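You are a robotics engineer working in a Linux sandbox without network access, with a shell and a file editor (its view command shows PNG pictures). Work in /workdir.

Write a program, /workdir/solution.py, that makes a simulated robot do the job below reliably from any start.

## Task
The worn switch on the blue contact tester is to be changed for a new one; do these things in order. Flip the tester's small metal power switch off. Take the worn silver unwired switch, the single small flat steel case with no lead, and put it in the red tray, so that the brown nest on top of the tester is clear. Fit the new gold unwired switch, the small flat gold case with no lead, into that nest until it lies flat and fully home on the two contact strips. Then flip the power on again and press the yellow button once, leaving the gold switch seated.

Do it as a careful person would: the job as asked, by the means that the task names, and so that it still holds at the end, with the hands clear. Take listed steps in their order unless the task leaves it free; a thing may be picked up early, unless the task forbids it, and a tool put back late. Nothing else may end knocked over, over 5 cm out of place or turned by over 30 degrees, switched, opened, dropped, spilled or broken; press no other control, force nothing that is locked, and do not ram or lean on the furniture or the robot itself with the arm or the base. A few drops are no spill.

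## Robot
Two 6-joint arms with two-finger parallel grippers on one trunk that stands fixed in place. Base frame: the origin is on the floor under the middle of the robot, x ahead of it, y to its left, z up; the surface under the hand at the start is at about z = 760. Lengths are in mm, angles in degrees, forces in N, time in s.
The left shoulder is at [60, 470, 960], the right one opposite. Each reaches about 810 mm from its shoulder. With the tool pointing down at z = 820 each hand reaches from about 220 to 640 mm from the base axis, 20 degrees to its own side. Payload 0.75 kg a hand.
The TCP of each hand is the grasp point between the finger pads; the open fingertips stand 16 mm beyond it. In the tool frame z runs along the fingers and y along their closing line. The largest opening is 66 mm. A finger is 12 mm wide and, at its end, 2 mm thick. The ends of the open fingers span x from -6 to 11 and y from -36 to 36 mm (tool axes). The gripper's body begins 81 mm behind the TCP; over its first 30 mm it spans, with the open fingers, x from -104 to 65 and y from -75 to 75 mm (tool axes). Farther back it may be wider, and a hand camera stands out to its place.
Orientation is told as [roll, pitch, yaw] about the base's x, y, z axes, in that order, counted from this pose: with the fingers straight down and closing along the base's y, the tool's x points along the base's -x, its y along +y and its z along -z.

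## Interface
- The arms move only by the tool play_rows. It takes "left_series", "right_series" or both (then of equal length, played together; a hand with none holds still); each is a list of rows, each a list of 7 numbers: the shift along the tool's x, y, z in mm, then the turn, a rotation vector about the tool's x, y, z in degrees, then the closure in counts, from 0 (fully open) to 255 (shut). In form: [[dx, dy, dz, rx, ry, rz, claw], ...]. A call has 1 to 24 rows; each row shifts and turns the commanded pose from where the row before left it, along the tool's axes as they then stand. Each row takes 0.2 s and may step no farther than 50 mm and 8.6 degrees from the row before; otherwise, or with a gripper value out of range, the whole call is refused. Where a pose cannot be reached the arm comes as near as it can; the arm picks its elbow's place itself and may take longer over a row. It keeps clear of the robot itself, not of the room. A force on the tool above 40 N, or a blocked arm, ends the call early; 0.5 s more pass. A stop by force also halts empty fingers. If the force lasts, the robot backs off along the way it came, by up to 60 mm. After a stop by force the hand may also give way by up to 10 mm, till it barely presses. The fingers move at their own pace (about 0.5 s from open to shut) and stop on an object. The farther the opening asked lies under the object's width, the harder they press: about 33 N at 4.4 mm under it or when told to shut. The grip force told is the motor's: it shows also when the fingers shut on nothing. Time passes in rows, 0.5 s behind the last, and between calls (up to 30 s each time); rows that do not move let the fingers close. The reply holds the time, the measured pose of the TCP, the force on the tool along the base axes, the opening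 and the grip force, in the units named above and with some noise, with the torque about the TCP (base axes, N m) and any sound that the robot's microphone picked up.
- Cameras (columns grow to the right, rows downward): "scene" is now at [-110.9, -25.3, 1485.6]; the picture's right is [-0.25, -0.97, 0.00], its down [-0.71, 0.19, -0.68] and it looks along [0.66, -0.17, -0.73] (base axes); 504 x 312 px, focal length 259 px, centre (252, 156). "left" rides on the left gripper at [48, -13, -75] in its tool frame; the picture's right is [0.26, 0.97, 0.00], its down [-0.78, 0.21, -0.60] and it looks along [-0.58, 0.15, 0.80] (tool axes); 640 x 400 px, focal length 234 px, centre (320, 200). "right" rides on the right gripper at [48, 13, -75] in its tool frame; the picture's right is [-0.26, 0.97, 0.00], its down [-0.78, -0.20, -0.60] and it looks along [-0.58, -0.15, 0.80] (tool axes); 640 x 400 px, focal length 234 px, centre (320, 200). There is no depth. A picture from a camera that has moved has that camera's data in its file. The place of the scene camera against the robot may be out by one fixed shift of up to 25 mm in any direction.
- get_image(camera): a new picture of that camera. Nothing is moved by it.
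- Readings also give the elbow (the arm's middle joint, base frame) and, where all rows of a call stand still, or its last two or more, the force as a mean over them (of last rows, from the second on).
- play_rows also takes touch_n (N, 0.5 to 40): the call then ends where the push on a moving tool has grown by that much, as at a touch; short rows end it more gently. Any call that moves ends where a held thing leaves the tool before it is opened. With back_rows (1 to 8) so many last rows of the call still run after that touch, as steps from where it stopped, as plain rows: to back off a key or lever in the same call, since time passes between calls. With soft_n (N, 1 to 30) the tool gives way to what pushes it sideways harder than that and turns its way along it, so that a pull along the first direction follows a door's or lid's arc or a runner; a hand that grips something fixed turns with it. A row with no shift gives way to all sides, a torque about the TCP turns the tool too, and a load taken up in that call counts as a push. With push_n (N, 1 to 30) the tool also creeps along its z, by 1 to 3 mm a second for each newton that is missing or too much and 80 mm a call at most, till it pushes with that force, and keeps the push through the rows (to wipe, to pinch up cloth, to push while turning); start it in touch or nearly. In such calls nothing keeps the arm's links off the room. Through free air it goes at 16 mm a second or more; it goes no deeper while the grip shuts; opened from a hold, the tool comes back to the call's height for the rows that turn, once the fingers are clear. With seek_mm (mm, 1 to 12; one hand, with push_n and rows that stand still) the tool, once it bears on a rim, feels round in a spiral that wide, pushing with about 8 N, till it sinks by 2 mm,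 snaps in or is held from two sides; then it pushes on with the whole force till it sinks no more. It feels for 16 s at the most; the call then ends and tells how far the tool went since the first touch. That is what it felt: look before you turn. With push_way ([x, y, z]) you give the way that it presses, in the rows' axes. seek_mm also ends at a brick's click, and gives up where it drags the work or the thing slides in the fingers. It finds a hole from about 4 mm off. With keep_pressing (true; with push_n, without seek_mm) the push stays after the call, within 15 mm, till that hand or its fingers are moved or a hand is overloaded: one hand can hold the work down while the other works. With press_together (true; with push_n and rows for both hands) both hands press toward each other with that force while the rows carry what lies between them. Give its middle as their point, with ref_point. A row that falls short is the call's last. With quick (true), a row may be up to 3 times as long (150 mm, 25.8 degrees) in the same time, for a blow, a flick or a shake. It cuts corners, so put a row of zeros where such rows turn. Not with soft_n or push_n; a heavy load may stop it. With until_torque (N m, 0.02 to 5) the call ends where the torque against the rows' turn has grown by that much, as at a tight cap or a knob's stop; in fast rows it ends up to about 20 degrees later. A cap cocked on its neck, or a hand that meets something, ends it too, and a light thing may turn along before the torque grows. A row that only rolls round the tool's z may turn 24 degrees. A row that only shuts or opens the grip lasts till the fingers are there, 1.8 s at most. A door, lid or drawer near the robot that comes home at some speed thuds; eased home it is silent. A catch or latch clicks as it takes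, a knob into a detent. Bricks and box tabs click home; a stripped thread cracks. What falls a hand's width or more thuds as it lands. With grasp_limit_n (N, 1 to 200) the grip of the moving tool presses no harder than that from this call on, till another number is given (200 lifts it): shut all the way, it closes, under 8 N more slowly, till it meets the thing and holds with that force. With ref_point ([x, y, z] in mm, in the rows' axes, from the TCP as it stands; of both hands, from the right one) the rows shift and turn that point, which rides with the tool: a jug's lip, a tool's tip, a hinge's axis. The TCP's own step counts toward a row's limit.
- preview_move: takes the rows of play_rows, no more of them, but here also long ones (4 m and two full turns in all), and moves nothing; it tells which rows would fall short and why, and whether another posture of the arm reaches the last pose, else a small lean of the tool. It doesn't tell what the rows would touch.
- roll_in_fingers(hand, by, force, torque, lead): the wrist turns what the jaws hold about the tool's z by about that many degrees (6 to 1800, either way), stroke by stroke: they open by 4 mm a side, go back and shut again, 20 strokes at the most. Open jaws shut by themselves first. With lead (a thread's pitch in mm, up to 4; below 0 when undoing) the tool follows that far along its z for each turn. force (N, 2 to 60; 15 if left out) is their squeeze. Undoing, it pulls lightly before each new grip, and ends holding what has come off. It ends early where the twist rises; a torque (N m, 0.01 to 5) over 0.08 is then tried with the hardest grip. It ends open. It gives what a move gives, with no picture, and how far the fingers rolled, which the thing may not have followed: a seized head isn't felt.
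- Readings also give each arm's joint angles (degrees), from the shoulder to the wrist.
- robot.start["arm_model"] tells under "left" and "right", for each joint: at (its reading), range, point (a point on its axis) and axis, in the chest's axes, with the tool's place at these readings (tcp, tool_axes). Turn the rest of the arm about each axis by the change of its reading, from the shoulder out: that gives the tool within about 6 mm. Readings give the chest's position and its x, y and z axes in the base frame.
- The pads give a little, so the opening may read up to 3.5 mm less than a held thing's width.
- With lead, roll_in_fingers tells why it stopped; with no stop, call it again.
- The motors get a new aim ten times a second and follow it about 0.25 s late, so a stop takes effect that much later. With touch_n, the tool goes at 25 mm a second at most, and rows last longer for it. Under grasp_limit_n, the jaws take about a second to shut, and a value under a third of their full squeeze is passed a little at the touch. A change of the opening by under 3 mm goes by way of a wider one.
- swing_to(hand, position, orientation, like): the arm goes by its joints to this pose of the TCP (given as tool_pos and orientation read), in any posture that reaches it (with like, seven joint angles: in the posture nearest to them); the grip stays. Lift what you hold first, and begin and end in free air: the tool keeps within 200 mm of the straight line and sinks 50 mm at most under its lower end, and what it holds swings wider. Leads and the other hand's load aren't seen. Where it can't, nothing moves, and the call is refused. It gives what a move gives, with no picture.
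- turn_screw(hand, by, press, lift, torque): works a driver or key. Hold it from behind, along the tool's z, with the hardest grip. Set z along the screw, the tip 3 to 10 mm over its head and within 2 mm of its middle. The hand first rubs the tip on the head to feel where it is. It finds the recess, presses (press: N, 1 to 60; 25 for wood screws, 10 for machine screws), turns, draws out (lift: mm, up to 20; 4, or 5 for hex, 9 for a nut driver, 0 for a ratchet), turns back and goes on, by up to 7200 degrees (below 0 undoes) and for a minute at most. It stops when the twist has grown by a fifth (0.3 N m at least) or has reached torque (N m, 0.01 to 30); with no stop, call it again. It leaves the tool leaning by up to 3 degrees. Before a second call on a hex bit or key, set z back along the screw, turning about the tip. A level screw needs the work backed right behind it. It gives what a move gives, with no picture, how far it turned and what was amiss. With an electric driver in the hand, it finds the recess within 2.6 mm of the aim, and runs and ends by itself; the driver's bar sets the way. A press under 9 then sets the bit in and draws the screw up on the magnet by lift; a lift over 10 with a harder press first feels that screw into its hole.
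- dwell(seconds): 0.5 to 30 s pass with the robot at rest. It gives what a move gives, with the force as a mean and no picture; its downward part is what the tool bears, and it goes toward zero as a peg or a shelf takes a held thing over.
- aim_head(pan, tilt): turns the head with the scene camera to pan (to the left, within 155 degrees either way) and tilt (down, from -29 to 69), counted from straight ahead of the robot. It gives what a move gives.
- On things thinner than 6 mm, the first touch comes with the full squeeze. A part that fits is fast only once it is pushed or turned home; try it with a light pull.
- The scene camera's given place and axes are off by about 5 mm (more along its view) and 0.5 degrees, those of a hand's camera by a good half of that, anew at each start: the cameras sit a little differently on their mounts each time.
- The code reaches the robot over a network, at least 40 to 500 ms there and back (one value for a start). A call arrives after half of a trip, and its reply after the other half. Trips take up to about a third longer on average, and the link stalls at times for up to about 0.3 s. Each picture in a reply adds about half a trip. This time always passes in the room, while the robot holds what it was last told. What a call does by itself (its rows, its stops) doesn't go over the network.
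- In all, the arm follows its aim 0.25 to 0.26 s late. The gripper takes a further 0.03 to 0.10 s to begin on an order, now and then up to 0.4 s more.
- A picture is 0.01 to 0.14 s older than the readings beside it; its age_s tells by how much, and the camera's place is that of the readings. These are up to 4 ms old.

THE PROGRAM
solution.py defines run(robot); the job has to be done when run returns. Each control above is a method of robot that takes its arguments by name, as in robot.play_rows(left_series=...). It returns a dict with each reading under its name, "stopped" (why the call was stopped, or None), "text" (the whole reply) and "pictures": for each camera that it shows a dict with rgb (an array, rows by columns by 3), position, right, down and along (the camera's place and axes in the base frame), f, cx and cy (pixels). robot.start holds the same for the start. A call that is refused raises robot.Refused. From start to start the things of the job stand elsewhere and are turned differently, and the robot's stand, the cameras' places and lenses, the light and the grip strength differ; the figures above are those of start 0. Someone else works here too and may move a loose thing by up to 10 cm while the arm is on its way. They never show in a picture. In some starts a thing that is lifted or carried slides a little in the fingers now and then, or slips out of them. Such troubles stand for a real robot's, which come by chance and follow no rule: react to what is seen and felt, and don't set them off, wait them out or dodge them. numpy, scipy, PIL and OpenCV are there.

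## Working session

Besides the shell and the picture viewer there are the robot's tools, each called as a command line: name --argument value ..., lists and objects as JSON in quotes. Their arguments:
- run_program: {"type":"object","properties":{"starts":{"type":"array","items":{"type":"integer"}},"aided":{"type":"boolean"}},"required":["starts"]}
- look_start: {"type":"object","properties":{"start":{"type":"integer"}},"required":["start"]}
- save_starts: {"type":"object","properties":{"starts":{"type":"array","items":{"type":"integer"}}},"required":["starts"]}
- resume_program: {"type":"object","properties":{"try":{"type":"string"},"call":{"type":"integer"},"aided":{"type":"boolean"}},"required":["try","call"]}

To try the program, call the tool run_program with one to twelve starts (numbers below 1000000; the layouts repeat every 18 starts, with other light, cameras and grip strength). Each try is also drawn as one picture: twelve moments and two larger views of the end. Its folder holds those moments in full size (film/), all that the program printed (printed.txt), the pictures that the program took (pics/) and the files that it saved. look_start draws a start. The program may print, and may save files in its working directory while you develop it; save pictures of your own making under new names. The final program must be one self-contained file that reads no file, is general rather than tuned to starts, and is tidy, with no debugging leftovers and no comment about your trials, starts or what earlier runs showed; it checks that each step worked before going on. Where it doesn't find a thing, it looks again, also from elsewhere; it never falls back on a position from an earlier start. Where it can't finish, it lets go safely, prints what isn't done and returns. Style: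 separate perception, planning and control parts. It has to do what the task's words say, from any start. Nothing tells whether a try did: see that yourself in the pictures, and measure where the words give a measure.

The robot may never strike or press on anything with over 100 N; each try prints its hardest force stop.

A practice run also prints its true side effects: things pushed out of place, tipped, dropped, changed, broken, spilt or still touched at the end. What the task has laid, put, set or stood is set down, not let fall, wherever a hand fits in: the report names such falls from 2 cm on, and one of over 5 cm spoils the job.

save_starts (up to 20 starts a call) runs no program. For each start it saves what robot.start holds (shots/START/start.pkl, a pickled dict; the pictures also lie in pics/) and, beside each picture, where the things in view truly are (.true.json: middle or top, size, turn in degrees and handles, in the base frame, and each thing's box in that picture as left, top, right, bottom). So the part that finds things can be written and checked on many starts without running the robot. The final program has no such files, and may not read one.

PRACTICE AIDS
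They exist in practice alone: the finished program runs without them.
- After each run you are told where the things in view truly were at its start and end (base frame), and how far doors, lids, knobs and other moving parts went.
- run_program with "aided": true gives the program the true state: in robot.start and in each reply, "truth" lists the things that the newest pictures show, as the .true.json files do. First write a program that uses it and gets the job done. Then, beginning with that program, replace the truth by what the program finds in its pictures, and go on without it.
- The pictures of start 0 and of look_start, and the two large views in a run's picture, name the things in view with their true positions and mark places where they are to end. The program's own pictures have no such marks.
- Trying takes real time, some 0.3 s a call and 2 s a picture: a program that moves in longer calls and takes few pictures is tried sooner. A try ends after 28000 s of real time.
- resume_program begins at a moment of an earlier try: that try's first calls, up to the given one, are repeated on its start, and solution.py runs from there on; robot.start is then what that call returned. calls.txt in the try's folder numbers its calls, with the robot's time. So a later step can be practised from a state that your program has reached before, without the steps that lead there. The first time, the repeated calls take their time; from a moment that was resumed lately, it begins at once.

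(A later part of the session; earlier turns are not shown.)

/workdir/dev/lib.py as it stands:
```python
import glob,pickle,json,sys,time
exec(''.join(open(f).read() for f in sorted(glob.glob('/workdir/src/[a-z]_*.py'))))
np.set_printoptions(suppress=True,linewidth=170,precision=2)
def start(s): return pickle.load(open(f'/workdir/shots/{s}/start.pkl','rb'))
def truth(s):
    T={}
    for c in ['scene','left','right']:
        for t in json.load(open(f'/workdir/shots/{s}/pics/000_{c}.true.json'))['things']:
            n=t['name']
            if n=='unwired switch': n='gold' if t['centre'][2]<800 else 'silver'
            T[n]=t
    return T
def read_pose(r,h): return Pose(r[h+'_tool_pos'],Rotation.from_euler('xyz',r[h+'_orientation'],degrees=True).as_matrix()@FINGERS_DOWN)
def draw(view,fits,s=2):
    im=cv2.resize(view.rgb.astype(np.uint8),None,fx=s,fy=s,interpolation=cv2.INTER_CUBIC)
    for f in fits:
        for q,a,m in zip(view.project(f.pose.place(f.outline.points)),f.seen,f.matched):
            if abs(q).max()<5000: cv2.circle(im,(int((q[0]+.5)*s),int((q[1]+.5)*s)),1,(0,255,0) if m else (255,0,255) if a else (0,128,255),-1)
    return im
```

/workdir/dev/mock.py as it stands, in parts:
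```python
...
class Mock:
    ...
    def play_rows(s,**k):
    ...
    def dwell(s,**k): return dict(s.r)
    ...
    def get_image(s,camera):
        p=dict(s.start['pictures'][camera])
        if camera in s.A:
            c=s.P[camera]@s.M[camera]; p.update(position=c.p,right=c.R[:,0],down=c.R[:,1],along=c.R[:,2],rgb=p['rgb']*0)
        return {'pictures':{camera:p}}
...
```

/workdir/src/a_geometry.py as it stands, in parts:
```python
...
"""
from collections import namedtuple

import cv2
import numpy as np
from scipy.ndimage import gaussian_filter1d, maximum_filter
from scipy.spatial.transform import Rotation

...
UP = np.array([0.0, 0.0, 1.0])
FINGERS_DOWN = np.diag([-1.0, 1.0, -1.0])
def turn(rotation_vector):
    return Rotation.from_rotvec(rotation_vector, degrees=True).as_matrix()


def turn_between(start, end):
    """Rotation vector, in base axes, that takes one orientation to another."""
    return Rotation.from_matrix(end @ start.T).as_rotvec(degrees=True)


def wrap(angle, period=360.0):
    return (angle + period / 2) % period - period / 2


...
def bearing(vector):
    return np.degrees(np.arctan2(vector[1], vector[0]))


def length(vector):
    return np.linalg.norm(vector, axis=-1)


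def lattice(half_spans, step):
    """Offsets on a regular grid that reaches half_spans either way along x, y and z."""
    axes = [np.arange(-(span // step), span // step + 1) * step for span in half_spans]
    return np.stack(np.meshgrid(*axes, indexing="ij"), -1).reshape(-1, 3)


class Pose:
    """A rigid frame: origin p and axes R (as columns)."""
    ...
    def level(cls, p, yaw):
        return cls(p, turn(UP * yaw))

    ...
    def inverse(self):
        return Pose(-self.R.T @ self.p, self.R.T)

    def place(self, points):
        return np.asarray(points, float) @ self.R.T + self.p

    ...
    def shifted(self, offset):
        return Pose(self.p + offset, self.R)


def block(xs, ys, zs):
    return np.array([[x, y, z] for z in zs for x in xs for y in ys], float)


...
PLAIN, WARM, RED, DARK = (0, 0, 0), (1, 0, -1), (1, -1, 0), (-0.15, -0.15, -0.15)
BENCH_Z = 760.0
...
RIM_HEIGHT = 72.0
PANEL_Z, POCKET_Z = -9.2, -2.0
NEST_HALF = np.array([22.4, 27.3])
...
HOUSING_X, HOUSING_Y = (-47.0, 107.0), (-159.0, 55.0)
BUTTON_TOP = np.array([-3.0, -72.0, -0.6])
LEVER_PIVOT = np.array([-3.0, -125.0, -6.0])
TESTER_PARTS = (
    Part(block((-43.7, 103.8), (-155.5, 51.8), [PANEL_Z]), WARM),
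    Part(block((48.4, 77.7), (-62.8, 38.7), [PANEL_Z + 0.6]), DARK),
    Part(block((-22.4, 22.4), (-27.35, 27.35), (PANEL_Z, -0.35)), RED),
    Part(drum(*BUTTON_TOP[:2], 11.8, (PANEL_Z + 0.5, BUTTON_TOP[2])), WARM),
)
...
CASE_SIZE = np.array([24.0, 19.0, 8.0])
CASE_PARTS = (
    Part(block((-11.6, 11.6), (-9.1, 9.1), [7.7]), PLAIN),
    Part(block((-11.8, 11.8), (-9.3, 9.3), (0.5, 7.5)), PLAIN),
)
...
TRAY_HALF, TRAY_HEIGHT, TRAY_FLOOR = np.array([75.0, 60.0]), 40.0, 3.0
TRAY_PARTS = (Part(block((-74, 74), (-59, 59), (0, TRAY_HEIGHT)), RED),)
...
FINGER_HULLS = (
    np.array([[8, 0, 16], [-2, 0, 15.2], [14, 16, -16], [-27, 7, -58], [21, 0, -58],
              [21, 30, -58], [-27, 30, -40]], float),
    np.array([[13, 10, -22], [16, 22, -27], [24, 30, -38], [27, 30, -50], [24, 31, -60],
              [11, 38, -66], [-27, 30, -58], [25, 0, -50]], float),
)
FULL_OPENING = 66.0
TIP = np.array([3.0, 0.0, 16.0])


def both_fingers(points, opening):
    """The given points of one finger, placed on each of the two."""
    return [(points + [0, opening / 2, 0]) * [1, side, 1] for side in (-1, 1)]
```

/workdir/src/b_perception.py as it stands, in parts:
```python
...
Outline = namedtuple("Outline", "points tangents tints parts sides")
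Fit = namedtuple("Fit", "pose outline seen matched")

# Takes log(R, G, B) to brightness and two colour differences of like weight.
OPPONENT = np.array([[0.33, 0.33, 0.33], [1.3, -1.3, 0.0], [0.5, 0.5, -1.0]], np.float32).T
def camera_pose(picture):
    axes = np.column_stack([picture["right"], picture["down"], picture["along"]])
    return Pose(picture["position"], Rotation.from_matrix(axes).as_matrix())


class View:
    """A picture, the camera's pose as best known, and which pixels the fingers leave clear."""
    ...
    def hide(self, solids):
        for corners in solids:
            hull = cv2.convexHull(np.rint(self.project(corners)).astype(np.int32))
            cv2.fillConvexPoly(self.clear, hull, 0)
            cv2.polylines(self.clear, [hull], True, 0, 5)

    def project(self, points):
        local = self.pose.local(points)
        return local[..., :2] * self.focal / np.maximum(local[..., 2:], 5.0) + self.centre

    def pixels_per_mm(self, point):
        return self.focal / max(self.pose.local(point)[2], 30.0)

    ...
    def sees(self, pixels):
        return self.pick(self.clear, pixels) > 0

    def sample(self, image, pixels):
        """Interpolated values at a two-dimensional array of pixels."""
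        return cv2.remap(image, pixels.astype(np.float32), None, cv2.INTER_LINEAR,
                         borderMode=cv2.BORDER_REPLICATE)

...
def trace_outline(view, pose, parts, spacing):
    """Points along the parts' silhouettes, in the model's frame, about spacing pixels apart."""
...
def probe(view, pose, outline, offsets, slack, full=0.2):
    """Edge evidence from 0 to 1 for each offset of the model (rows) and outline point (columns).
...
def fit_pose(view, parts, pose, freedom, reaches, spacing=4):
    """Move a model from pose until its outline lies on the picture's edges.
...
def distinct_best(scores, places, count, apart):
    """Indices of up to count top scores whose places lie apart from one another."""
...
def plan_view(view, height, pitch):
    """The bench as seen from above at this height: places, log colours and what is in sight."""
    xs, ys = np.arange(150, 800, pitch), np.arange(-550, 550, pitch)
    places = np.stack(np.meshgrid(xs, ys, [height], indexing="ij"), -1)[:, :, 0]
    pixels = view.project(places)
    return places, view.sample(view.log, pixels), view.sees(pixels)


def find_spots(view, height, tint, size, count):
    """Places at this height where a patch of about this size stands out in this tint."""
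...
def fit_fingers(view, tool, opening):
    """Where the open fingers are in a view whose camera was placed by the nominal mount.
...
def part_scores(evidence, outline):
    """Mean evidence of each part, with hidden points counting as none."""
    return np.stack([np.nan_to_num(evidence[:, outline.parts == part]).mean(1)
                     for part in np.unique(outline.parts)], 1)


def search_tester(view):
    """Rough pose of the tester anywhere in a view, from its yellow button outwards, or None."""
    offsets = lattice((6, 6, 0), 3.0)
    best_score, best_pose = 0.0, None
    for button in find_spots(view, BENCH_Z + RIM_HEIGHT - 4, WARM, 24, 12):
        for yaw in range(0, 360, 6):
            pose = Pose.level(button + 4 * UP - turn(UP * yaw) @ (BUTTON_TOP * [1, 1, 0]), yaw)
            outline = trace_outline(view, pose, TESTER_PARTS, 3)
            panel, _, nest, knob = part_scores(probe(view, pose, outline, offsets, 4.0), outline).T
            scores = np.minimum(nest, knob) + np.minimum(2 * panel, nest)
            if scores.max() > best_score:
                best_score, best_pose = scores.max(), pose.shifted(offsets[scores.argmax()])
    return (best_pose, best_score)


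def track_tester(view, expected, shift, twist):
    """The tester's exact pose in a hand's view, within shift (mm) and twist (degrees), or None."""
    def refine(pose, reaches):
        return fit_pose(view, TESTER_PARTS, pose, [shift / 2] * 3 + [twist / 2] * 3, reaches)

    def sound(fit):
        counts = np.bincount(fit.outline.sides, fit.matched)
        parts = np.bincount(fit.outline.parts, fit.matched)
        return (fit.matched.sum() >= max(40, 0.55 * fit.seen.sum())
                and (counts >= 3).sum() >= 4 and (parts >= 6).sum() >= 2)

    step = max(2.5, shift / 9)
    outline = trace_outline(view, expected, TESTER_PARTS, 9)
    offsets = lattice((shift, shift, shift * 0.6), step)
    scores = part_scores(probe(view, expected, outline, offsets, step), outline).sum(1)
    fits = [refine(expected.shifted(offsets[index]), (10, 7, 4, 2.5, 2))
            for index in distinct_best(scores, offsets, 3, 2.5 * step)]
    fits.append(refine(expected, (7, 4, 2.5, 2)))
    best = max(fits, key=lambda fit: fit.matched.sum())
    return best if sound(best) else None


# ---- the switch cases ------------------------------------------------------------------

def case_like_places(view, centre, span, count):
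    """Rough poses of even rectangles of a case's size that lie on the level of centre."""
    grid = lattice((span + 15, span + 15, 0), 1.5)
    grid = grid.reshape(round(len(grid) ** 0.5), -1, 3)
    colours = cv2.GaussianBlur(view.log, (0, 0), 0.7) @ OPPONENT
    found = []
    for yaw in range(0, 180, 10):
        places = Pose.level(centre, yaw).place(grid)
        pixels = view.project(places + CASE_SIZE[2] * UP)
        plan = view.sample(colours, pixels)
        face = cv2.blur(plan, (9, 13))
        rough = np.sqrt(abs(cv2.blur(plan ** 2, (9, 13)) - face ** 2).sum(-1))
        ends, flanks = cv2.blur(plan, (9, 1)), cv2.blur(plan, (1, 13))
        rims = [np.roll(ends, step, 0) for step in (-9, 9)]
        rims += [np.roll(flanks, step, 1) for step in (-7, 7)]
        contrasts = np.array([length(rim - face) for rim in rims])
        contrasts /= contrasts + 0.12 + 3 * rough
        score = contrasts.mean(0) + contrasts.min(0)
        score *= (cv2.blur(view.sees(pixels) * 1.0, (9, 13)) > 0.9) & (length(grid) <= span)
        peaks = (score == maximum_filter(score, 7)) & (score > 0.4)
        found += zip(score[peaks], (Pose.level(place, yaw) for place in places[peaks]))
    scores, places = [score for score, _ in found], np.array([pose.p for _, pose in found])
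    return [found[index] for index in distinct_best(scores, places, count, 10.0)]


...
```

```bash
cd /workdir && python3 - <<'EOF'
s=open('src/b_perception.py').read()

# tester
a=s.index("def search_tester"); b=s.index("# ---- the switch cases")
s=s[:a]+'''def search_tester(view):
    """Rough poses of the tester in a view, from its yellow button outwards; likeliest first."""
    offsets = lattice((6, 6, 0), 3.0)
    scores, poses = [], []
    for button in find_spots(view, BENCH_Z + RIM_HEIGHT - 4, WARM, 24, 16):
        for yaw in range(-90, 91, 6):
            pose = Pose.level(button + 4 * UP - turn(UP * yaw) @ (BUTTON_TOP * [1, 1, 0]), yaw)
            outline = trace_outline(view, pose, TESTER_PARTS, 3)
            panel, _, nest, knob = part_scores(probe(view, pose, outline, offsets, 4.0), outline).T
            score = np.minimum(nest, knob) + np.minimum(2 * panel, nest)
            scores.append(score.max())
            poses.append(pose.shifted(offsets[score.argmax()]))
    best = distinct_best(scores, np.array([pose.p for pose in poses]), 3, 60.0)
    return [fit_pose(view, TESTER_PARTS, poses[index], [8, 8, 0, 0, 0, 5], (3, 2, 2), 2).pose
            for index in best if scores[index] > 0.6]


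def track_tester(view, expected, doubt):
    """The tester's exact pose in a hand's view, within doubt (mm) of expected, or None."""
    def refine(pose, reaches):
        return fit_pose(view, TESTER_PARTS, pose, [doubt / 2] * 3 + [doubt / 8] * 3, reaches)

    step = max(2.5, doubt / 9)
    outline = trace_outline(view, expected, TESTER_PARTS, 9)
    offsets = lattice((doubt, doubt, doubt * 0.6), step)
    scores = part_scores(probe(view, expected, outline, offsets, step), outline).sum(1)
    fits = [refine(expected.shifted(offsets[index]), (10, 7, 4, 2.5, 2))
            for index in distinct_best(scores, offsets, 3, 2.5 * step)]
    fits.append(refine(expected, (7, 4, 2.5, 2)))
    best = refine(max(fits, key=lambda fit: fit.matched.sum()).pose, (5, 3, 2, 2))
    sides = np.bincount(best.outline.sides, best.matched)
    parts = np.bincount(best.outline.parts, best.matched)
    sound = (best.matched.sum() >= max(40, 0.6 * best.seen.sum())
             and (sides >= 3).sum() >= 4 and (parts >= 6).sum() >= 2)
    return best.pose if sound else None


def read_display(view, tester):
    """The display's inkiness from 0 to 1 on a grid, NaN where hidden; None if mostly hidden."""
    pixels = view.project(tester.place(DISPLAY_MIDDLE + lattice((6, 42, 0), 1.0)))
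    seen = view.sees(pixels)
    if seen.mean() < 0.6:
        return None
    brightness = view.sample(view.rgb, pixels[None])[0].mean(-1)
    return np.where(seen, 1 - brightness / np.percentile(brightness[seen], 90), np.nan)


def shows_text(ink):
    return np.nanpercentile(ink, 90) > 0.25


def same_text(ink, other):
    both = np.isfinite(ink + other)
    return np.corrcoef(ink[both], other[both])[0, 1] > 0.55


# ---- the tray and the clutter ----------------------------------------------------------

def turned_grids(centre, span, pitch, step):
    """Square grids of places round centre, turned step by step through half a circle."""
    grid = lattice((span, span, 0), pitch)
    grid = grid.reshape(round(len(grid) ** 0.5), -1, 3)
    return [(yaw, Pose.level(centre, yaw).place(grid)) for yaw in range(0, 180, step)]


def find_tray(view, centre, span):
    """The red tray's pose on the bench within span of centre, or None."""
    redness = view.log @ np.float32(RED)
    redness = np.clip((redness - np.median(redness) - 0.22) / 0.12, -1, 1) * view.clear
    best_share, best_pose = 0.25, None
    for yaw, places in turned_grids(np.r_[centre[:2], BENCH_Z], span + 60, 5.0, 6):
        plan = view.sample(redness, view.project(places + TRAY_HEIGHT / 2 * UP))
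        share = cv2.blur(plan, (27, 33), borderType=cv2.BORDER_CONSTANT)
        if share.max() > best_share:
            best_share, best_pose = share.max(), Pose.level(places[share == share.max()][0], yaw)
    if best_pose is None:
        return None
    reaches = np.maximum(view.pixels_per_mm(best_pose.p) * np.array([25, 18, 12, 8, 5, 3]), 2)
    fits = [fit_pose(view, TRAY_PARTS, Pose.level(best_pose.p, best_pose.yaw + quarter),
                     [20, 20, 2, 0, 0, 15], reaches) for quarter in (0, 90)]
    best = max(fits, key=lambda fit: fit.matched.sum())
    return best.pose if best.matched.sum() > 0.5 * best.seen.sum() else None


def find_clutter(view):
    """Places on the bench that lie in a broad patch of fine detail, such as a bunch of wires."""
    places, colours, seen = plan_view(view, BENCH_Z + 10, 4.0)
    brightness = colours.mean(-1)
    detail = cv2.blur(abs(brightness - cv2.blur(brightness, (3, 3))), (3, 3)) > 0.035
    broad = cv2.morphologyEx(np.uint8(detail & seen), cv2.MORPH_OPEN, np.ones((13, 13), np.uint8))
    return places[broad > 0]


'''+s[b:]

a=s.index("def case_like_places")
s=s[:a]+'''def case_like_places(view, centre, span):
    """Scores and rough poses of even, case-sized rectangles that lie on the level of centre."""
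    colours = cv2.GaussianBlur(view.log, (0, 0), 0.7) @ OPPONENT
    found = []
    for yaw, places in turned_grids(centre, span + 15, 1.5, 10):
        pixels = view.project(places + CASE_SIZE[2] * UP)
        plan = view.sample(colours, pixels)
        face = cv2.blur(plan, (9, 13))
        rough = np.sqrt(abs(cv2.blur(plan ** 2, (9, 13)) - face ** 2).sum(-1))
        ends, flanks = cv2.blur(plan, (9, 1)), cv2.blur(plan, (1, 13))
        rims = [np.roll(ends, step, 0) for step in (-9, 9)]
        rims += [np.roll(flanks, step, 1) for step in (-7, 7)]
        contrasts = np.array([length(rim - face) for rim in rims])
        contrasts /= contrasts + 0.12 + 3 * rough
        score = contrasts.mean(0) + contrasts.min(0)
        score *= (cv2.blur(view.sees(pixels) * 1.0, (9, 13)) > 0.9) & (length(places - centre) <= span)
        peaks = (score == maximum_filter(score, 7)) & (score > 0.6)
        found += zip(score[peaks], (Pose.level(place, yaw) for place in places[peaks]))
    scores, places = [score for score, _ in found], np.array([pose.p for _, pose in found])
    return [found[index] for index in distinct_best(scores, places, 10, 10.0)]


def fit_case(view, pose, freedom):
    """The case model drawn onto the edges near pose, and how well it lies on them (0 to 1)."""
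    scale = view.pixels_per_mm(pose.p)
    reaches = np.maximum(scale * np.array([3.0, 2.0, 1.4, 1.0, 1.0]), 1.6)
    fit = fit_pose(view, CASE_PARTS, pose, freedom, reaches, spacing=max(1.5, 1.2 * scale))
    return fit.pose, fit.matched.sum() / max(fit.seen.sum(), 0.6 * len(fit.seen))


def warmth(view, case):
    """How much redder than blue a case's top face is, as a logarithm."""
    colour = view.colour(case.place(lattice((8, 6, 0), 2.0) + CASE_SIZE[2] * UP))
    return 0.0 if colour is None else np.log((colour[0] + 8) / (colour[2] + 8))


def find_cases(view, centre, span):
    """Sightings of the cases that lie on the level of centre, within span of it."""
    sightings = []
    for score, rough in case_like_places(view, centre, span):
        pose, share = max((fit_case(view, Pose.level(rough.p, rough.yaw + quarter),
                                    [4, 4, 0.5, 2, 2, 15]) for quarter in (0, 90)),
                          key=lambda result: result[1])
        sightings.append(Sighting(pose, score + share, warmth(view, pose)))
    return sightings


def fit_held_case(view, tool, grip):
    """The held case's pose in the tool's frame, starting from the grip as last known."""
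    close_up = copy(view)
    close_up.pose = tool.inverse() @ view.pose
    return fit_case(close_up, grip, [3, 0.5, 0.5, 0.5, 2, 2])
'''
s=s.replace('Fit = namedtuple("Fit", "pose outline seen matched")\n','Fit = namedtuple("Fit", "pose outline seen matched")\nSighting = namedtuple("Sighting", "pose quality warmth")\n')
open('src/b_perception.py','w').write(s)
s=open('src/a_geometry.py').read()
s=s.replace("LEVER_PIVOT =","DISPLAY_MIDDLE = np.array([63.0, -12.0, PANEL_Z + 0.6])\nLEVER_PIVOT =")
s=s.replace("from collections import namedtuple\n","from collections import namedtuple\nfrom copy import copy\n").replace("from scipy.spatial.transform","from scipy.spatial import cKDTree\nfrom scipy.spatial.transform")
open('src/a_geometry.py','w').write(s)
EOF
cat > dev/t14.py <<'EOF'
exec(open('dev/lib.py').read())
ims=[]
for s in range(18):
    st=start(s); T=truth(s); t0=time.time()
    v=View(st['pictures']['scene'],camera_pose(st['pictures']['scene']))
    P=search_tester(v); n=np.array(T['tester nest']['top'])+[0,0,2]
    out=f"{s} "+' '.join(f"{(p.p-n)[:2].round()} {p.yaw:.0f}" for p in P)+f' t{time.time()-t0:.1f}'
    off=n-P[0].p if length(n-P[0].p)<50 else 0*n
    v.pose=v.pose.shifted(off)
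    t0=time.time();tr=find_tray(v,np.array([400,0,0]),400)
    out+=f" | tray {None if tr is None else ((tr.p-T['red parts tray']['top'])[:2].round(),round(wrap(tr.yaw-T['red parts tray']['yaw'],180)))} t{time.time()-t0:.1f}"
    g=find_spots(v,764,WARM,30,40); d=length((g-T['gold']['centre'])[:,:2]); out+=f' | gold rank {d.argmin()} {d.min():.0f}'
    C=find_clutter(v); print(out,len(C))
    if s in(0,4,8,9,14,17):
        im=v.rgb.astype(np.uint8).copy()
        for q in v.project(C[::2]).astype(int): im[min(q[1],311),min(q[0],503)]=(255,0,255)
        for q in v.project(g[:d.argmin()+1]).astype(int): cv2.circle(im,tuple(q),6,(0,255,0))
        ims.append(im[...,::-1])
cv2.imwrite('dev/a.png',np.vstack([np.hstack(ims[:3]),np.hstack(ims[3:])]))
EOF
python3 dev/t14.py | sed 's/array//'
```

```text
0 [6. 4.] -2 [ 371. -173.] -83 [-219. -296.] 86 t1.1 | tray (([-3., -5.]), 0) t0.1 | gold rank 7 2 9913
1 [16.  2.] -2 [-212. -295.] 84 t1.1 | tray (([-6., -4.]), -1) t0.1 | gold rank 4 3 7083
2 [ 9. -0.] -2 [ 375. -190.] -91 [-233. -242.] 9 t1.0 | tray (([-5., -4.]), 0) t0.1 | gold rank 4 3 3225
3 [ 3. -0.] -0 [-222. -303.] 85 t1.0 | tray (([-3., -4.]), 0) t0.1 | gold rank 9 5 4414
4 [32. 20.] 2 [-167. -160.] 35 [ -78. -173.] -42 t1.0 | tray (([-3., -4.]), -1) t0.1 | gold rank 7 7 4273
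5 [11. 10.] -3 [-220. -274.] 93 [-166. -299.] -76 t1.0 | tray (([-6., -4.]), -1) t0.1 | gold rank 11 4 6581
6 [5. 5.] -0 [-193. -242.] 58 [ 367. -180.] -92 t1.2 | tray (([-2., -8.]), 1) t0.1 | gold rank 7 7 6693
7 [26.  1.] -2 [-223. -241.] 0 [-205. -309.] 88 t1.2 | tray (([ -7., -10.]), 0) t0.1 | gold rank 10 11 6338
8 [21.  9.] 1 [-199. -292.] 35 [-156. -335.] 63 t1.0 | tray (([  3., -11.]), 1) t0.1 | gold rank 3 9 5671
9 [13.  8.] -3 [ 366. -633.] -65 [-260. -309.] 65 t1.0 | tray (([-6., -2.]), 0) t0.1 | gold rank 8 5 6992
10 [-0.  1.] -1 [ 375. -190.] -90 [-241. -250.] -0 t1.1 | tray (([-6., -9.]), 0) t0.1 | gold rank 6 6 5236
11 [ 4. -1.] -2 [-229. -312.] 89 t1.0 | tray (([-8., -9.]), 0) t0.1 | gold rank 7 8 6252
12 [0. 7.] -0 [ 365. -172.] -83 [-225. -296.] 84 t1.0 | tray (([-1., -8.]), 0) t0.1 | gold rank 8 6 4377
13 [8. 6.] 1 [-195. -367.] 0 [-136. -409.] -72 t1.0 | tray (([ -6., -10.]), -1) t0.1 | gold rank 5 5 1958
14 [5. 3.] -3 [ 368. -186.] -88 [-221. -275.] 89 t1.0 | tray (([-5., -3.]), 0) t0.1 | gold rank 7 3 3326
15 [15.  2.] 0 [-180. -305.] -90 [-225. -234.] 2 t1.1 | tray (([-5., -2.]), 1) t0.1 | gold rank 5 5 4676
16 [20.  4.] -3 [-196. -208.] 58 [-183. -153.] -45 t1.2 | tray (([-4., -1.]), 0) t0.1 | gold rank 9 11 8471
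17 [-121. -203.] -4 [-190. -240.] 65 [-223. -177.] -22 t1.0 | tray (([1., 4.]), 0) t0.1 | gold rank 8 9 3238
```

View /workdir/dev/a.png

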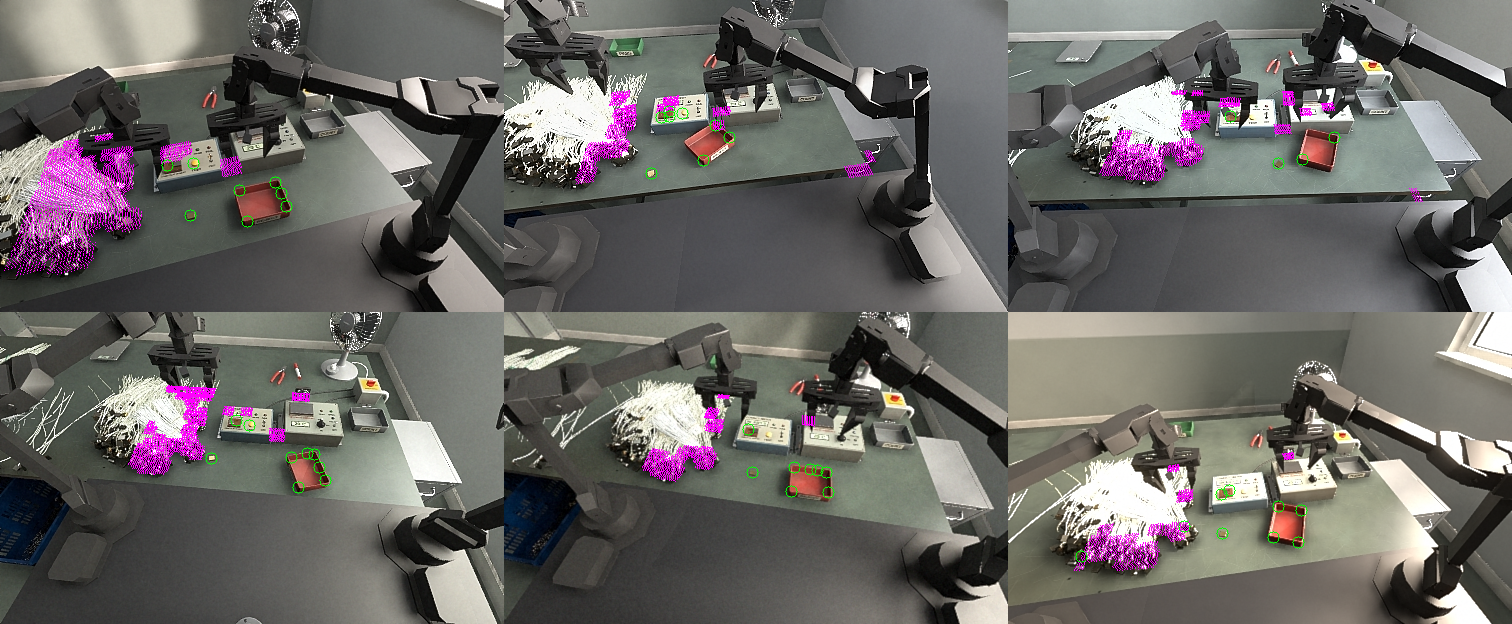

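```bash
cd /workdir && python3 - <<'EOF'
s=open('src/b_perception.py').read()
a=s.index("def search_tester"); b=s.index("            outline = trace_outline(view, pose, TESTER_PARTS, 3)")
s=s[:a]+'''def search_tester(view):
    """Rough poses of the tester in a view, from its button or its nest; likeliest first."""
    offsets = lattice((6, 6, 0), 3.0)
    level = BENCH_Z + RIM_HEIGHT - 4
    seeds = [(spot, BUTTON_TOP * [1, 1, 0]) for spot in find_spots(view, level, WARM, 24, 8)]
    seeds += [(spot, np.zeros(3)) for spot in find_spots(view, level, RED, 50, 5)]
    scores, poses = [], []
    for spot, feature in seeds:
        for yaw in range(-90, 91, 6):
            pose = Pose.level(spot + 4 * UP - turn(UP * yaw) @ feature, yaw)
'''+s[b:]
s=s.replace("np.ones((13, 13), np.uint8)","np.ones((11, 11), np.uint8)")
open('src/b_perception.py','w').write(s)

s=open('src/a_geometry.py').read()
s=s.replace("TESTER_PARTS = (","LEVER_LENGTH, LEVER_THROW = 22.0, 18.0\nHOUSING = block(HOUSING_X, HOUSING_Y, (-RIM_HEIGHT, 0))\nTESTER_PARTS = (")
s=s.replace("TIP = np.array([3.0, 0.0, 16.0])\n","TIP, TIP_HALF_WIDTH = np.array([3.0, 0.0, 16.0]), 5.0\nGRIPPER_BODY = np.vstack([lattice((85, 75, 0), 17.0) + [-19, 0, -81],\n                          lattice((20, 40, 0), 20.0) + [50, 0, -65]])\n")
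open('src/a_geometry.py','w').write(s)
EOF
cat > src/c_planning.py <<'EOF'


# ======================================================================================
# Planning
# ======================================================================================

TRAVEL_Z = BENCH_Z + 115.0
GRASP_OPENING = 48.0
LEANS = (0, 8, 16, 24, 32)

# Where a case may be set down: spots for the middle of its underside, each with a cost, the
# yaws that it may have there, and by how much it may tilt as it touches down.
Site = namedtuple("Site", "spots yaws tilts")
Option = namedtuple("Option", "cost arm pose")


class Chain:
    """The kinematics of one arm, in the frame of its motors' readings."""

    USED = [0, 1, 3, 4, 5, 6]

    def __init__(self, start, side):
        model = start["arm_model"][side]
        chest = Pose(start["chest position"], np.array(start["chest axes"], float).T)
        axes = np.array(model["axis"], float)[self.USED] @ chest.R.T
        self.axes = axes / length(axes)[:, None]
        self.points = chest.place(model["point"])[self.USED]
        self.home = np.array(model["at"], float)[self.USED]
        tool_axes = Rotation.from_matrix(np.array(model["tool_axes"], float).T).as_matrix()
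        self.tool = chest @ Pose(model["tcp"], tool_axes)
        self.shoulder, elbow, wrist = self.points[[1, 2, 4]]
        self.wrist = self.tool.local(wrist)
        self.arm_length = length(elbow - self.shoulder) + length(wrist - elbow)

    def forward(self, joints):
        """The tool's pose and its Jacobian (mm and degrees per degree)."""
        carried, axes, points = Pose([0, 0, 0]), [], []
        for axis, point, R in zip(self.axes, self.points,
                                  turn(self.axes * (joints - self.home)[:, None])):
            axes.append(carried.R @ axis)
            points.append(carried.place(point))
            carried = carried @ Pose(point - R @ point, R)
        tool = carried @ self.tool
        return tool, np.hstack([np.radians(np.cross(axes, tool.p - points)), axes]).T

    def spare_reach(self, pose):
        return self.arm_length - length(pose.place(self.wrist) - self.shoulder)

    def inverse(self, pose, guess):
        """The joints near guess that give this pose, drawn in where it is beyond a safe reach."""
        outwards = pose.place(self.wrist) - self.shoulder
        pose = pose.shifted(outwards / length(outwards) * min(0, self.spare_reach(pose) - 6))
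        joints = np.array(guess, float)
        for _ in range(40):
            tool, jacobian = self.forward(joints)
            error = np.r_[pose.p - tool.p, turn_between(tool.R, pose.R)]
            if abs(error).max() < 0.02:
                break
            step = np.linalg.solve(jacobian.T @ jacobian + 1e-4 * np.eye(6), jacobian.T @ error)
            joints += step / max(1.0, abs(step).max() / 20)
        return wrap(joints)

    def posture(self, pose):
        """The joints for a pose with the elbow up and the forearm hardly rolled."""
        guess = self.home.copy()
        guess[0] += self.axes[0, 2] * wrap(self.outwards(pose) - self.outwards(self.tool))
        guess[5] += bearing(self.forward(guess)[0].R[:, 1]) - bearing(pose.R[:, 1])
        return self.inverse(pose, guess)

    def outwards(self, pose):
        return bearing(pose.place(self.wrist) - self.shoulder)


class Workplace:
    """What stands on the bench, as far as it bears on where cases lie and hands fit."""

    def __init__(self, tester, tray, clutter):
        self.tester, self.tray = tester, tray
        self.clutter = cKDTree(clutter[:, :2])

    def over_tester(self, points, margin=0.0):
        x, y, _ = self.tester.local(points).T
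        return ((x > HOUSING_X[0] - margin) & (x < HOUSING_X[1] + margin)
                & (y > HOUSING_Y[0] - margin) & (y < HOUSING_Y[1] + margin))

    def over_nest(self, points, margin=0.0):
        return (abs(self.tester.local(points)[..., :2]) < NEST_HALF + margin).all(-1)

    def over_tray(self, points, margin=0.0):
        return (abs(self.tray.local(points)[..., :2]) < TRAY_HALF + margin).all(-1)

    def support(self, point):
        """Height of what a case would lie on at this point."""
        if self.over_tester(point):
            return self.tester.p[2] + (0 if self.over_nest(point) else PANEL_Z)
        return BENCH_Z + (TRAY_FLOOR if self.over_tray(point) else 0)

    def relief(self, points, margin):
        """Height of the tallest obstacle within margin of each point."""
        local, rim = self.tester.local(points), self.tester.p[2]
        lever = length((local - LEVER_PIVOT)[:, :2]) < 9 + margin
        button = length((local - BUTTON_TOP)[:, :2]) < 12 + margin
        walls = self.over_tray(points, margin) & ~self.over_tray(points, -7 - margin)
        return np.select(
            [lever, button | self.over_nest(points, margin), self.over_tester(points, margin), walls],
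            [rim + LEVER_PIVOT[2] + LEVER_LENGTH, rim, rim + PANEL_Z, BENCH_Z + TRAY_HEIGHT], BENCH_Z)

    def crowding(self, pose, opening):
        """A cost for how far a hand at this pose would reach into or near other things."""
        points = pose.place(hand_points(opening))
        depths = [np.clip(self.relief(points, margin) - points[:, 2], 0, 10).max()
                  for margin in (2, 8, 16)]
        wires = (self.clutter.query(points[:, :2])[0] < 10) & (points[:, 2] < BENCH_Z + 75)
        return np.dot(depths, [20, 4, 1]) + 150 * wires.mean()

    def nest_site(self):
        return Site([(self.tester.p, 0)], self.tester.yaw + np.array([90, 270]), [0])

    def tray_site(self):
        offsets = lattice((1, 1, 0), 1.0) * [30, 16, 0]
        spots = [(self.tray.place(offset + TRAY_FLOOR * UP), length(offset) / 4) for offset in offsets]
        return Site(spots, np.arange(0, 360, 30), [0, -12, 12])

    def handover_site(self, other_case):
        """Free spots of the bench between the two arms."""
        points = lattice((40, 100, 0), 20.0) + [300, 30, BENCH_Z]
        room = np.minimum(self.clutter.query(points[:, :2])[0], length(points - other_case))
        costs = np.maximum(0, 80 - room) + abs(points[:, 1]) / 10 + abs(points[:, 0] - 320) / 10
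        for margin in (20, 40, 60, 80):
            costs += 25 * (self.over_tray(points, margin) | self.over_tester(points, margin))
        return Site([(points[index], 0) for index in np.argsort(costs)[:2]], [90, 270], [0])


@lru_cache
def hand_points(opening):
    """Points of the fingers and the gripper's body, in the tool's frame."""
    edges = [TIP + share * (FINGER_HULLS[0][2:] - TIP) for share in (0.15, 0.3, 0.5, 0.75, 1)]
    finger = np.vstack([FINGER_HULLS[0][:2] + [0, 2, 0], *edges, FINGER_HULLS[1]])
    return np.vstack([*both_fingers(finger, opening), GRIPPER_BODY])


def stance(point, heading, lean):
    """The tool's pose with the fingertips' lowest edge on the level of point and centred there.

    The camera is behind the fingers as seen along heading, the closing line is level and across
    it, and the fingertips lean ahead by lean.
    """
    axes = turn(UP * heading) @ turn([0, -lean, 0]) @ FINGERS_DOWN
    return Pose(point + UP * TIP_HALF_WIDTH * abs(axes[2, 0]) - axes @ TIP, axes)


def heading_of(pose):
    return wrap(bearing(pose.R[:, 1]) - 90)


def raised(pose):
    """The pose drawn back along the fingers until they are clear of everything on the bench."""
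    shortfall = max(0.0, TRAVEL_Z - pose.place(TIP)[2])
    return pose.shifted(pose.R[:, 2] * shortfall / pose.R[2, 2])


def strain(arm, pose):
    """A cost for a posture: a stretched arm is unsteady, and a leaning or turned hand sees less."""
    reading = arm.as_reading(pose)
    spare = arm.chain.spare_reach(reading)
    roll = abs(wrap(heading_of(pose) - arm.chain.outwards(reading)))
    if spare < 12 or roll > 150:
        return np.inf
    return max(0, 65 - spare) ** 2 / 40 + pose.tilt ** 2 / 50 + (abs(heading_of(pose)) + roll) / 15


def cheapest(options):
    return min(options, key=lambda option: option.cost, default=Option(np.inf, None, None))


def cheapest_clear(options, workplace, opening):
    """The cheapest option once crowding is counted too."""
    best = Option(np.inf, None, None)
    for option in sorted(options, key=lambda option: option.cost):
        if option.cost >= best.cost:
            break
        cost = option.cost + workplace.crowding(option.pose, opening)
        best = cheapest([best, option._replace(cost=cost)])
    return best


def plan_setting_down(arm, workplace, site, twist, lean):
    """How to set down a case that was gripped with this lean and twist (heading less its yaw)."""
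    options = []
    for (spot, cost), yaw, tilt in product(site.spots, site.yaws, site.tilts):
        if 0 <= lean + tilt <= LEANS[-1] + 1:
            pose = stance(spot, yaw + twist, lean + tilt)
            options.append(Option(cost + abs(tilt) / 2 + strain(arm, pose), arm, pose))
    return cheapest_clear(options, workplace, 32.0)


def plan_grasp(arms, workplace, case, site, shunned=()):
    """The arm and grasp that best take a case to a site; shunned grasps have failed before."""
    options = []
    for arm, lean, twist in product(arms, LEANS, (0, 90, 180, 270)):
        pose = stance(np.r_[case.p[:2], workplace.support(case.p)], case.yaw + twist, lean)
        cost = strain(arm, pose) + 30 * sum(length(turn_between(pose.R, axes)) < 30 for axes in shunned)
        if cost < cheapest(options).cost:
            cost += workplace.crowding(pose, GRASP_OPENING)
        if cost < cheapest(options).cost:
            cost += plan_setting_down(arm, workplace, site, twist, lean).cost
            options.append(Option(cost, arm, pose))
    return cheapest(options)


def plan_vantage(arms, target, height, swing=0.0, holding=False):
    """A pose this high over target from which the camera sees it between the open fingers, or
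    beneath what they hold; swing turns the view for a look from elsewhere."""
    options = []
    for arm, lean, heading in product(arms, range(0, 51, 10), range(-60, 61, 15)):
        pose = stance(target, heading, lean)
        sight = pose.R @ (TIP + [30 if holding else 6, 0, 0] - arm.camera)
        pose = pose.shifted(sight * max(height, TRAVEL_Z - target[2]) / sight[2])
        options.append(Option(strain(arm, pose) + abs(heading - swing) / 2.5, arm, pose))
    return cheapest(options)


def plan_touch(arms, point, headings):
    """The easiest way to bring the fingertips to a point, with one of these headings."""
    poses = [stance(point, heading, lean) for heading in headings for lean in range(0, 41, 5)]
    return cheapest(Option(strain(arm, pose), arm, pose) for arm in arms for pose in poses)
EOF
sed -i 's/^from copy import copy$/from copy import copy\nfrom functools import lru_cache\nfrom itertools import product/' src/a_geometry.py
cat > src/d_control.py <<'EOF'


# ======================================================================================
# Control
# ======================================================================================

class Arm:
    """One arm: its true pose as far as the pictures have told it, and moves in that frame."""

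    def __init__(self, robot, side):
        self.robot, self.side = robot, side
        self.chain = Chain(robot.start, side)
        self.take_in(robot.start)
        self.aim, self.closure = self.joints, 0
        self.shift, self.twist, self.fingertips = np.zeros(3), np.eye(3), np.zeros(3)
        self.mount = self.reading.inverse() @ camera_pose(robot.start["pictures"][side])
        self.portraits = [robot.start["pictures"][side]["rgb"]]
        self.rest = stance(np.array([270, self.chain.shoulder[1] * 0.75, BENCH_Z + 280]), 0, 0)

    # ---- what is known of the arm ----

    def take_in(self, reply):
        angles = Rotation.from_euler("xyz", reply[f"{self.side}_orientation"], degrees=True)
        self.reading = Pose(reply[f"{self.side}_tool_pos"], angles.as_matrix() @ FINGERS_DOWN)
        self.joints = self.chain.inverse(
            self.reading, np.array(reply[f"{self.side}_joint angles"])[Chain.USED])
        self.opening = reply[f"{self.side}_width"]

    @property
    def hand(self):
        """The frame that carries the camera; the fingers stand a little off it."""
        return Pose(self.reading.p + self.shift, self.twist @ self.reading.R)

    @property
    def pose(self):
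        return self.hand @ Pose(self.fingertips)

    @property
    def camera(self):
        return self.mount.p - self.fingertips

    @property
    def holding(self):
        return self.closure == 255 and self.opening > 3.0

    def as_reading(self, pose):
        return Pose(pose.place(-self.fingertips) - self.shift, self.twist.T @ pose.R)

    def correct(self, error):
        """Take on a correction that carries where the hand was thought to be to where it is."""
        hand = error @ self.hand
        self.shift, self.twist = hand.p - self.reading.p, hand.R @ self.reading.R.T

    def look(self):
        """A view from the hand's camera; the first few also tell how it sits to the fingers."""
        calibrating = self.closure == 0 and len(self.portraits) < 5
        if calibrating:
            self.take_in(self.robot.dwell(seconds=1.0))
        picture = self.robot.get_image(camera=self.side)["pictures"][self.side]
        if calibrating:
            self.calibrate(picture)
        self.reading = camera_pose(picture) @ self.mount.inverse()
        view = View(picture, self.hand @ self.mount)
        view.hide([self.pose.place(finger) for hull in FINGER_HULLS
                   for finger in both_fingers(hull, self.opening)])
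        return view

    def calibrate(self, picture):
        """In the mean of several pictures the room blurs while the open fingers stay sharp."""
        self.portraits.append(picture["rgb"])
        blend = View({**picture, "rgb": np.mean(self.portraits, axis=0)}, self.mount)
        fingers, share = fit_fingers(blend, Pose([0, 0, 0]), FULL_OPENING)
        if share > 0.7:
            self.fingertips = fingers.place(TIP) - TIP

    # ---- moves ----

    def leverage(self, joints):
        """How far the tool sinks (mm) for a degree of the shoulder."""
        return -self.chain.forward(joints)[1][2, 1]

    def within_backlash(self, slack, joints):
        """Friction holds each joint up to so far behind its command; most of all the shoulder,
        and the more so the farther it reaches."""
        most = np.array([0.14, 0.6 + self.leverage(joints) / 17.5, 0.5, 0.13, 0.24, 0.18])
        return np.clip(slack, -most, most)

    def play(self, rows):
        """Play rows; False if they were cut short."""
        for first in range(0, len(rows), 24):
            series = [[*map(float, row), self.closure] for row in rows[first:first + 24]]
            reply = self.robot.play_rows(**{f"{self.side}_series": series})
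            self.take_in(reply)
            if reply["stopped"] or any("out of reach" in key for key in reply):
                self.aim = self.joints
                return False
        return True

    def trace(self, goals):
        """Joint postures along straight lines through the goals, slowing into each."""
        path, here, joints = [], self.reading, self.joints
        for goal in goals:
            end = self.chain.posture(goal)
            count = max(length(goal.p - here.p) / 28, abs(end - joints).max() / 6)
            shares = np.linspace(0, 1, int(count) + 2)[1:]
            if count > 0.5:
                shares = np.r_[shares[:-1], 1 - np.array([0.4, 0.1, 0]) / len(shares)]
            for share in shares:
                guess = joints + share * (end - joints)
                pose = Pose(here.p + share * (goal.p - here.p), self.chain.forward(guess)[0].R)
                path.append(self.chain.inverse(pose, guess))
            here, joints = goal, end
        return path

    def move(self, *goals, press=0.0):
        """Go through the goals in one sweep, taking up the joints' backlash on the way.

        With press the shoulder is then told to sink so many mm more, which the soft arm turns
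        into about as many newtons on what it meets.
        """
        joints, slack, aims = self.joints, self.aim - self.joints, [self.aim]
        for posture in self.trace([self.as_reading(goal) for goal in goals]):
            slack = self.within_backlash(slack, posture) + 12 * (posture - joints)
            joints, slack = posture, self.within_backlash(slack, posture)
            aims.append(joints + slack)
        if press:
            aims.append(aims[-1] + [0, press / self.leverage(joints), 0, 0, 0, 0])
        self.aim = aims[-1]
        poses = [self.chain.forward(aim)[0] for aim in aims]
        whole = self.play([row for step in zip(poses, poses[1:]) for row in rows_between(*step)])
        if not press:
            self.aim = self.joints + self.within_backlash(self.aim - self.joints, self.joints)
        return whole

    def settle(self, goal, across=1.5, upright=2.5, tries=6):
        """Move to a goal and correct until the tool is within these distances of it."""
        for _ in range(tries):
            miss = self.pose.p - goal.p
            askew = length(turn_between(self.pose.R, goal.R))
            if length(miss[:2]) <= across and abs(miss[2]) <= upright and askew < 2:
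                break
            self.move(goal)

    def travel(self, goal):
        """Go to a goal over everything on the bench; False if the arm was stopped on the way."""
        here = self.pose
        if length((goal.p - here.p)[:2]) < 15 and length(turn_between(here.R, goal.R)) < 12:
            return self.move(goal)
        return self.move(*[raised(end) for end in (here, goal) if raised(end).p[2] > end.p[2] + 5],
                         goal)

    def touch_down(self, goal, doubt):
        """Sink to a goal, and up to doubt (mm) beyond, until something bears the tool."""
        for depth in np.arange(0, doubt + 1, 5.0):
            self.move(goal.shifted(-depth * UP), press=7.0)
            if self.pose.p[2] > goal.p[2] - depth - 2.5:
                return True
        return False

    def grip(self, opening):
        closure = round(255 * (1 - opening / FULL_OPENING))
        if closure != self.closure:
            self.closure = closure
            self.play([np.zeros(6)])

    def park(self):
        for _ in range(3):
            if length(self.pose.p - self.rest.p) > 40:
                self.travel(self.rest)


def rows_between(start, end):
    """The fewest rows (without closure) that take a command from one pose to another."""
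    twist = Rotation.from_matrix(start.R.T @ end.R).as_rotvec(degrees=True)
    count = 1 + int(max(length(end.p - start.p) / 49, length(twist) / 8.5))
    return [np.r_[(end.p - start.p) @ start.R @ turn(twist * step / count), twist] / count
            for step in range(count)]
EOF
cat > dev/t15.py <<'EOF'
exec(open('dev/lib.py').read())
class Rb: pass
rng=np.random.default_rng(0)
def desc(o): return 'none' if o.arm is None else f"{o.arm.side[0]} c{o.cost:.0f} h{heading_of(o.pose):.0f} l{o.pose.tilt:.0f}"
for s in range(18):
    if s in (7,10,12,14): continue
    rb=Rb(); rb.start=st=start(s); T=truth(s); A=[Arm(rb,h) for h in('left','right')]
    v=View(st['pictures']['scene'],camera_pose(st['pictures']['scene'])); tr=find_tray(v,np.array([400,0,0]),400); v.hide([tr.place(TRAY_PARTS[0].corners)])
    n=np.array(T['tester nest']['top'])+[0,0,2.]; P=search_tester(v)
    v.pose=v.pose.shifted(n-P[0].p); W=Workplace(Pose(n),Pose.level(np.array(T['red parts tray']['top'])-[0,0,3],T['red parts tray']['yaw']),find_clutter(v))
    si=T.get('silver',dict(centre=n+[0,-17,4],yaw=-90)); g=T['gold']; t0=time.time()
    S=Pose.level(np.array(si['centre'])-[0,0,4],si['yaw']); G=Pose.level(np.array(g['centre'])-[0,0,4],g['yaw'])
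    hs=W.handover_site(G.p)
    print(s,(P[0].p-n)[:2].round(),'silver',desc(plan_grasp(A,W,S,W.tray_site())),'| via',hs.spots[0][0][:2],desc(plan_grasp(A,W,S,hs)),'| gold',desc(plan_grasp(A,W,G,W.nest_site())),'| lever',desc(plan_touch(A,W.tester.place([-3,-125,5]),[-90,-75,-60,60,75,90])),'| button',desc(plan_touch(A,W.tester.place(BUTTON_TOP),range(-45,46,15))),'| view',*[desc(plan_vantage([a],W.tester.place([20,-50,0]),100)) for a in A],f't{time.time()-t0:.1f}')
bad=0
for k in range(400):
    a=A[k%2]; pose=stance(np.array([rng.uniform(230,560),rng.uniform(-250,300),rng.uniform(760,950)]),rng.uniform(-180,180),rng.uniform(0,40))
    if strain(a,pose)<1e9:
        q=a.chain.posture(pose); f=a.chain.forward(q)[0]
        if length(f.p-pose.p)>0.1 or abs(q[3])>75 or not 10<q[4]<124 or abs(q[5])>172 or q[1]>68: bad+=1; print(q,pose.p,heading_of(pose),pose.tilt)
print(bad,a.chain.arm_length,a.chain.wrist)
EOF
python3 dev/t15.py
```

```text
0 [6. 4.] silver l c101 h0 l32 | via [280. -10.] l c32 h0 l16 | gold l c22 h0 l16 | lever r c15 h60 l20 | button l c18 h-45 l25 | view l c18 h-15 l20 r c28 h15 l30 t0.2
1 [16.  2.] silver r c85 h90 l32 | via [260. -10.] l c64 h0 l32 | gold l c50 h0 l24 | lever r c10 h60 l15 | button r c12 h45 l20 | view l c26 h-30 l20 r c20 h15 l20 t0.1
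2 [ 9. -0.] silver l c43 h0 l8 | via [280.  50.] l c12 h0 l8 | gold l c9 h0 l8 | lever l c23 h-60 l30 | button l c11 h-45 l15 | view l c12 h0 l20 r c34 h30 l30 t0.2
3 [ 3. -0.] silver l c10 h0 l8 | via [300. 130.] l c6 h0 l0 | gold l c6 h0 l0 | lever l c8 h-60 l10 | button l c3 h0 l0 | view l c5 h0 l0 r c50 h30 l40 t0.1
4 [31. 19.] silver l c11 h-35 l8 | via [300. -10.] l c12 h-35 l8 | gold l c11 h11 l8 | lever l c15 h-60 l20 | button l c6 h-30 l10 | view l c5 h0 l10 r c54 h45 l40 t0.1
5 [11. 10.] silver l c22 h0 l16 | via [280.  90.] l c8 h0 l0 | gold l c9 h0 l0 | lever l c13 h-60 l20 | button l c5 h-30 l10 | view l c5 h0 l10 r c43 h45 l30 t0.1
6 [5. 5.] silver r c92 h20 l32 | via [340.  10.] l c43 h-70 l24 | gold l c56 h-103 l24 | lever r c10 h60 l15 | button r c12 h45 l20 | view l c26 h-30 l20 r c18 h15 l20 t0.1
8 [26.  7.] silver l cinf h-45 l16 | via [320. -10.] l c41 h-45 l24 | gold l c71 h-43 l32 | lever r c27 h60 l30 | button l c30 h-45 l35 | view l c23 h-30 l20 r c34 h30 l30 t0.1
9 [13.  8.] silver l c100 h12 l32 | via [320. -10.] l c15 h12 l0 | gold l c19 h16 l8 | lever l c23 h-60 l30 | button l c11 h-30 l20 | view l c12 h0 l20 r c34 h30 l30 t0.2
11 [ 4. -1.] silver l c69 h0 l24 | via [320.  50.] l c30 h0 l24 | gold l c22 h0 l16 | lever l c38 h-60 l40 | button l c20 h-45 l25 | view l c17 h-15 l20 r c39 h45 l30 t0.1
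13 [8. 6.] silver l c76 h0 l24 | via [320.  30.] l c6 h0 l0 | gold l c8 h23 l0 | lever l c8 h-60 l10 | button l c3 h0 l0 | view l c4 h0 l0 r c50 h30 l40 t0.2
15 [15.  2.] silver l c149 h0 l32 | via [320. -10.] l c56 h0 l32 | gold l c45 h0 l24 | lever r c27 h60 l30 | button l c30 h-45 l35 | view l c23 h-30 l20 r c34 h30 l30 t0.1
16 [20.  4.] silver l c43 h-28 l16 | via [320. 110.] l c18 h-28 l16 | gold l c23 h-81 l16 | lever r c15 h60 l20 | button l c18 h-45 l25 | view l c18 h-15 l20 r c28 h15 l30 t0.2
17 [1. 9.] silver r c98 h8 l32 | via [300. -10.] l c42 h-82 l24 | gold l c50 h-17 l24 | lever r c10 h60 l15 | button r c12 h45 l20 | view l c26 h-30 l20 r c19 h15 l20 t0.1
[ 58.83   4.49 140.18  22.01   7.82 -27.32] [ 232.34 -165.12  833.71] 65.00253951705534 28.249412534454954
[ 47.37  12.25 133.53 -13.01   8.16  16.52] [321.29 195.44 813.52] -43.271680700331046 26.375921498493778
[  41.35    6.38  140.46  100.08    8.39 -111.98] [318.01 204.56 837.89] -55.6891287628017 35.54256932823811
3 605.8660446118454 [  -0.16   -0.06 -199.71]
```

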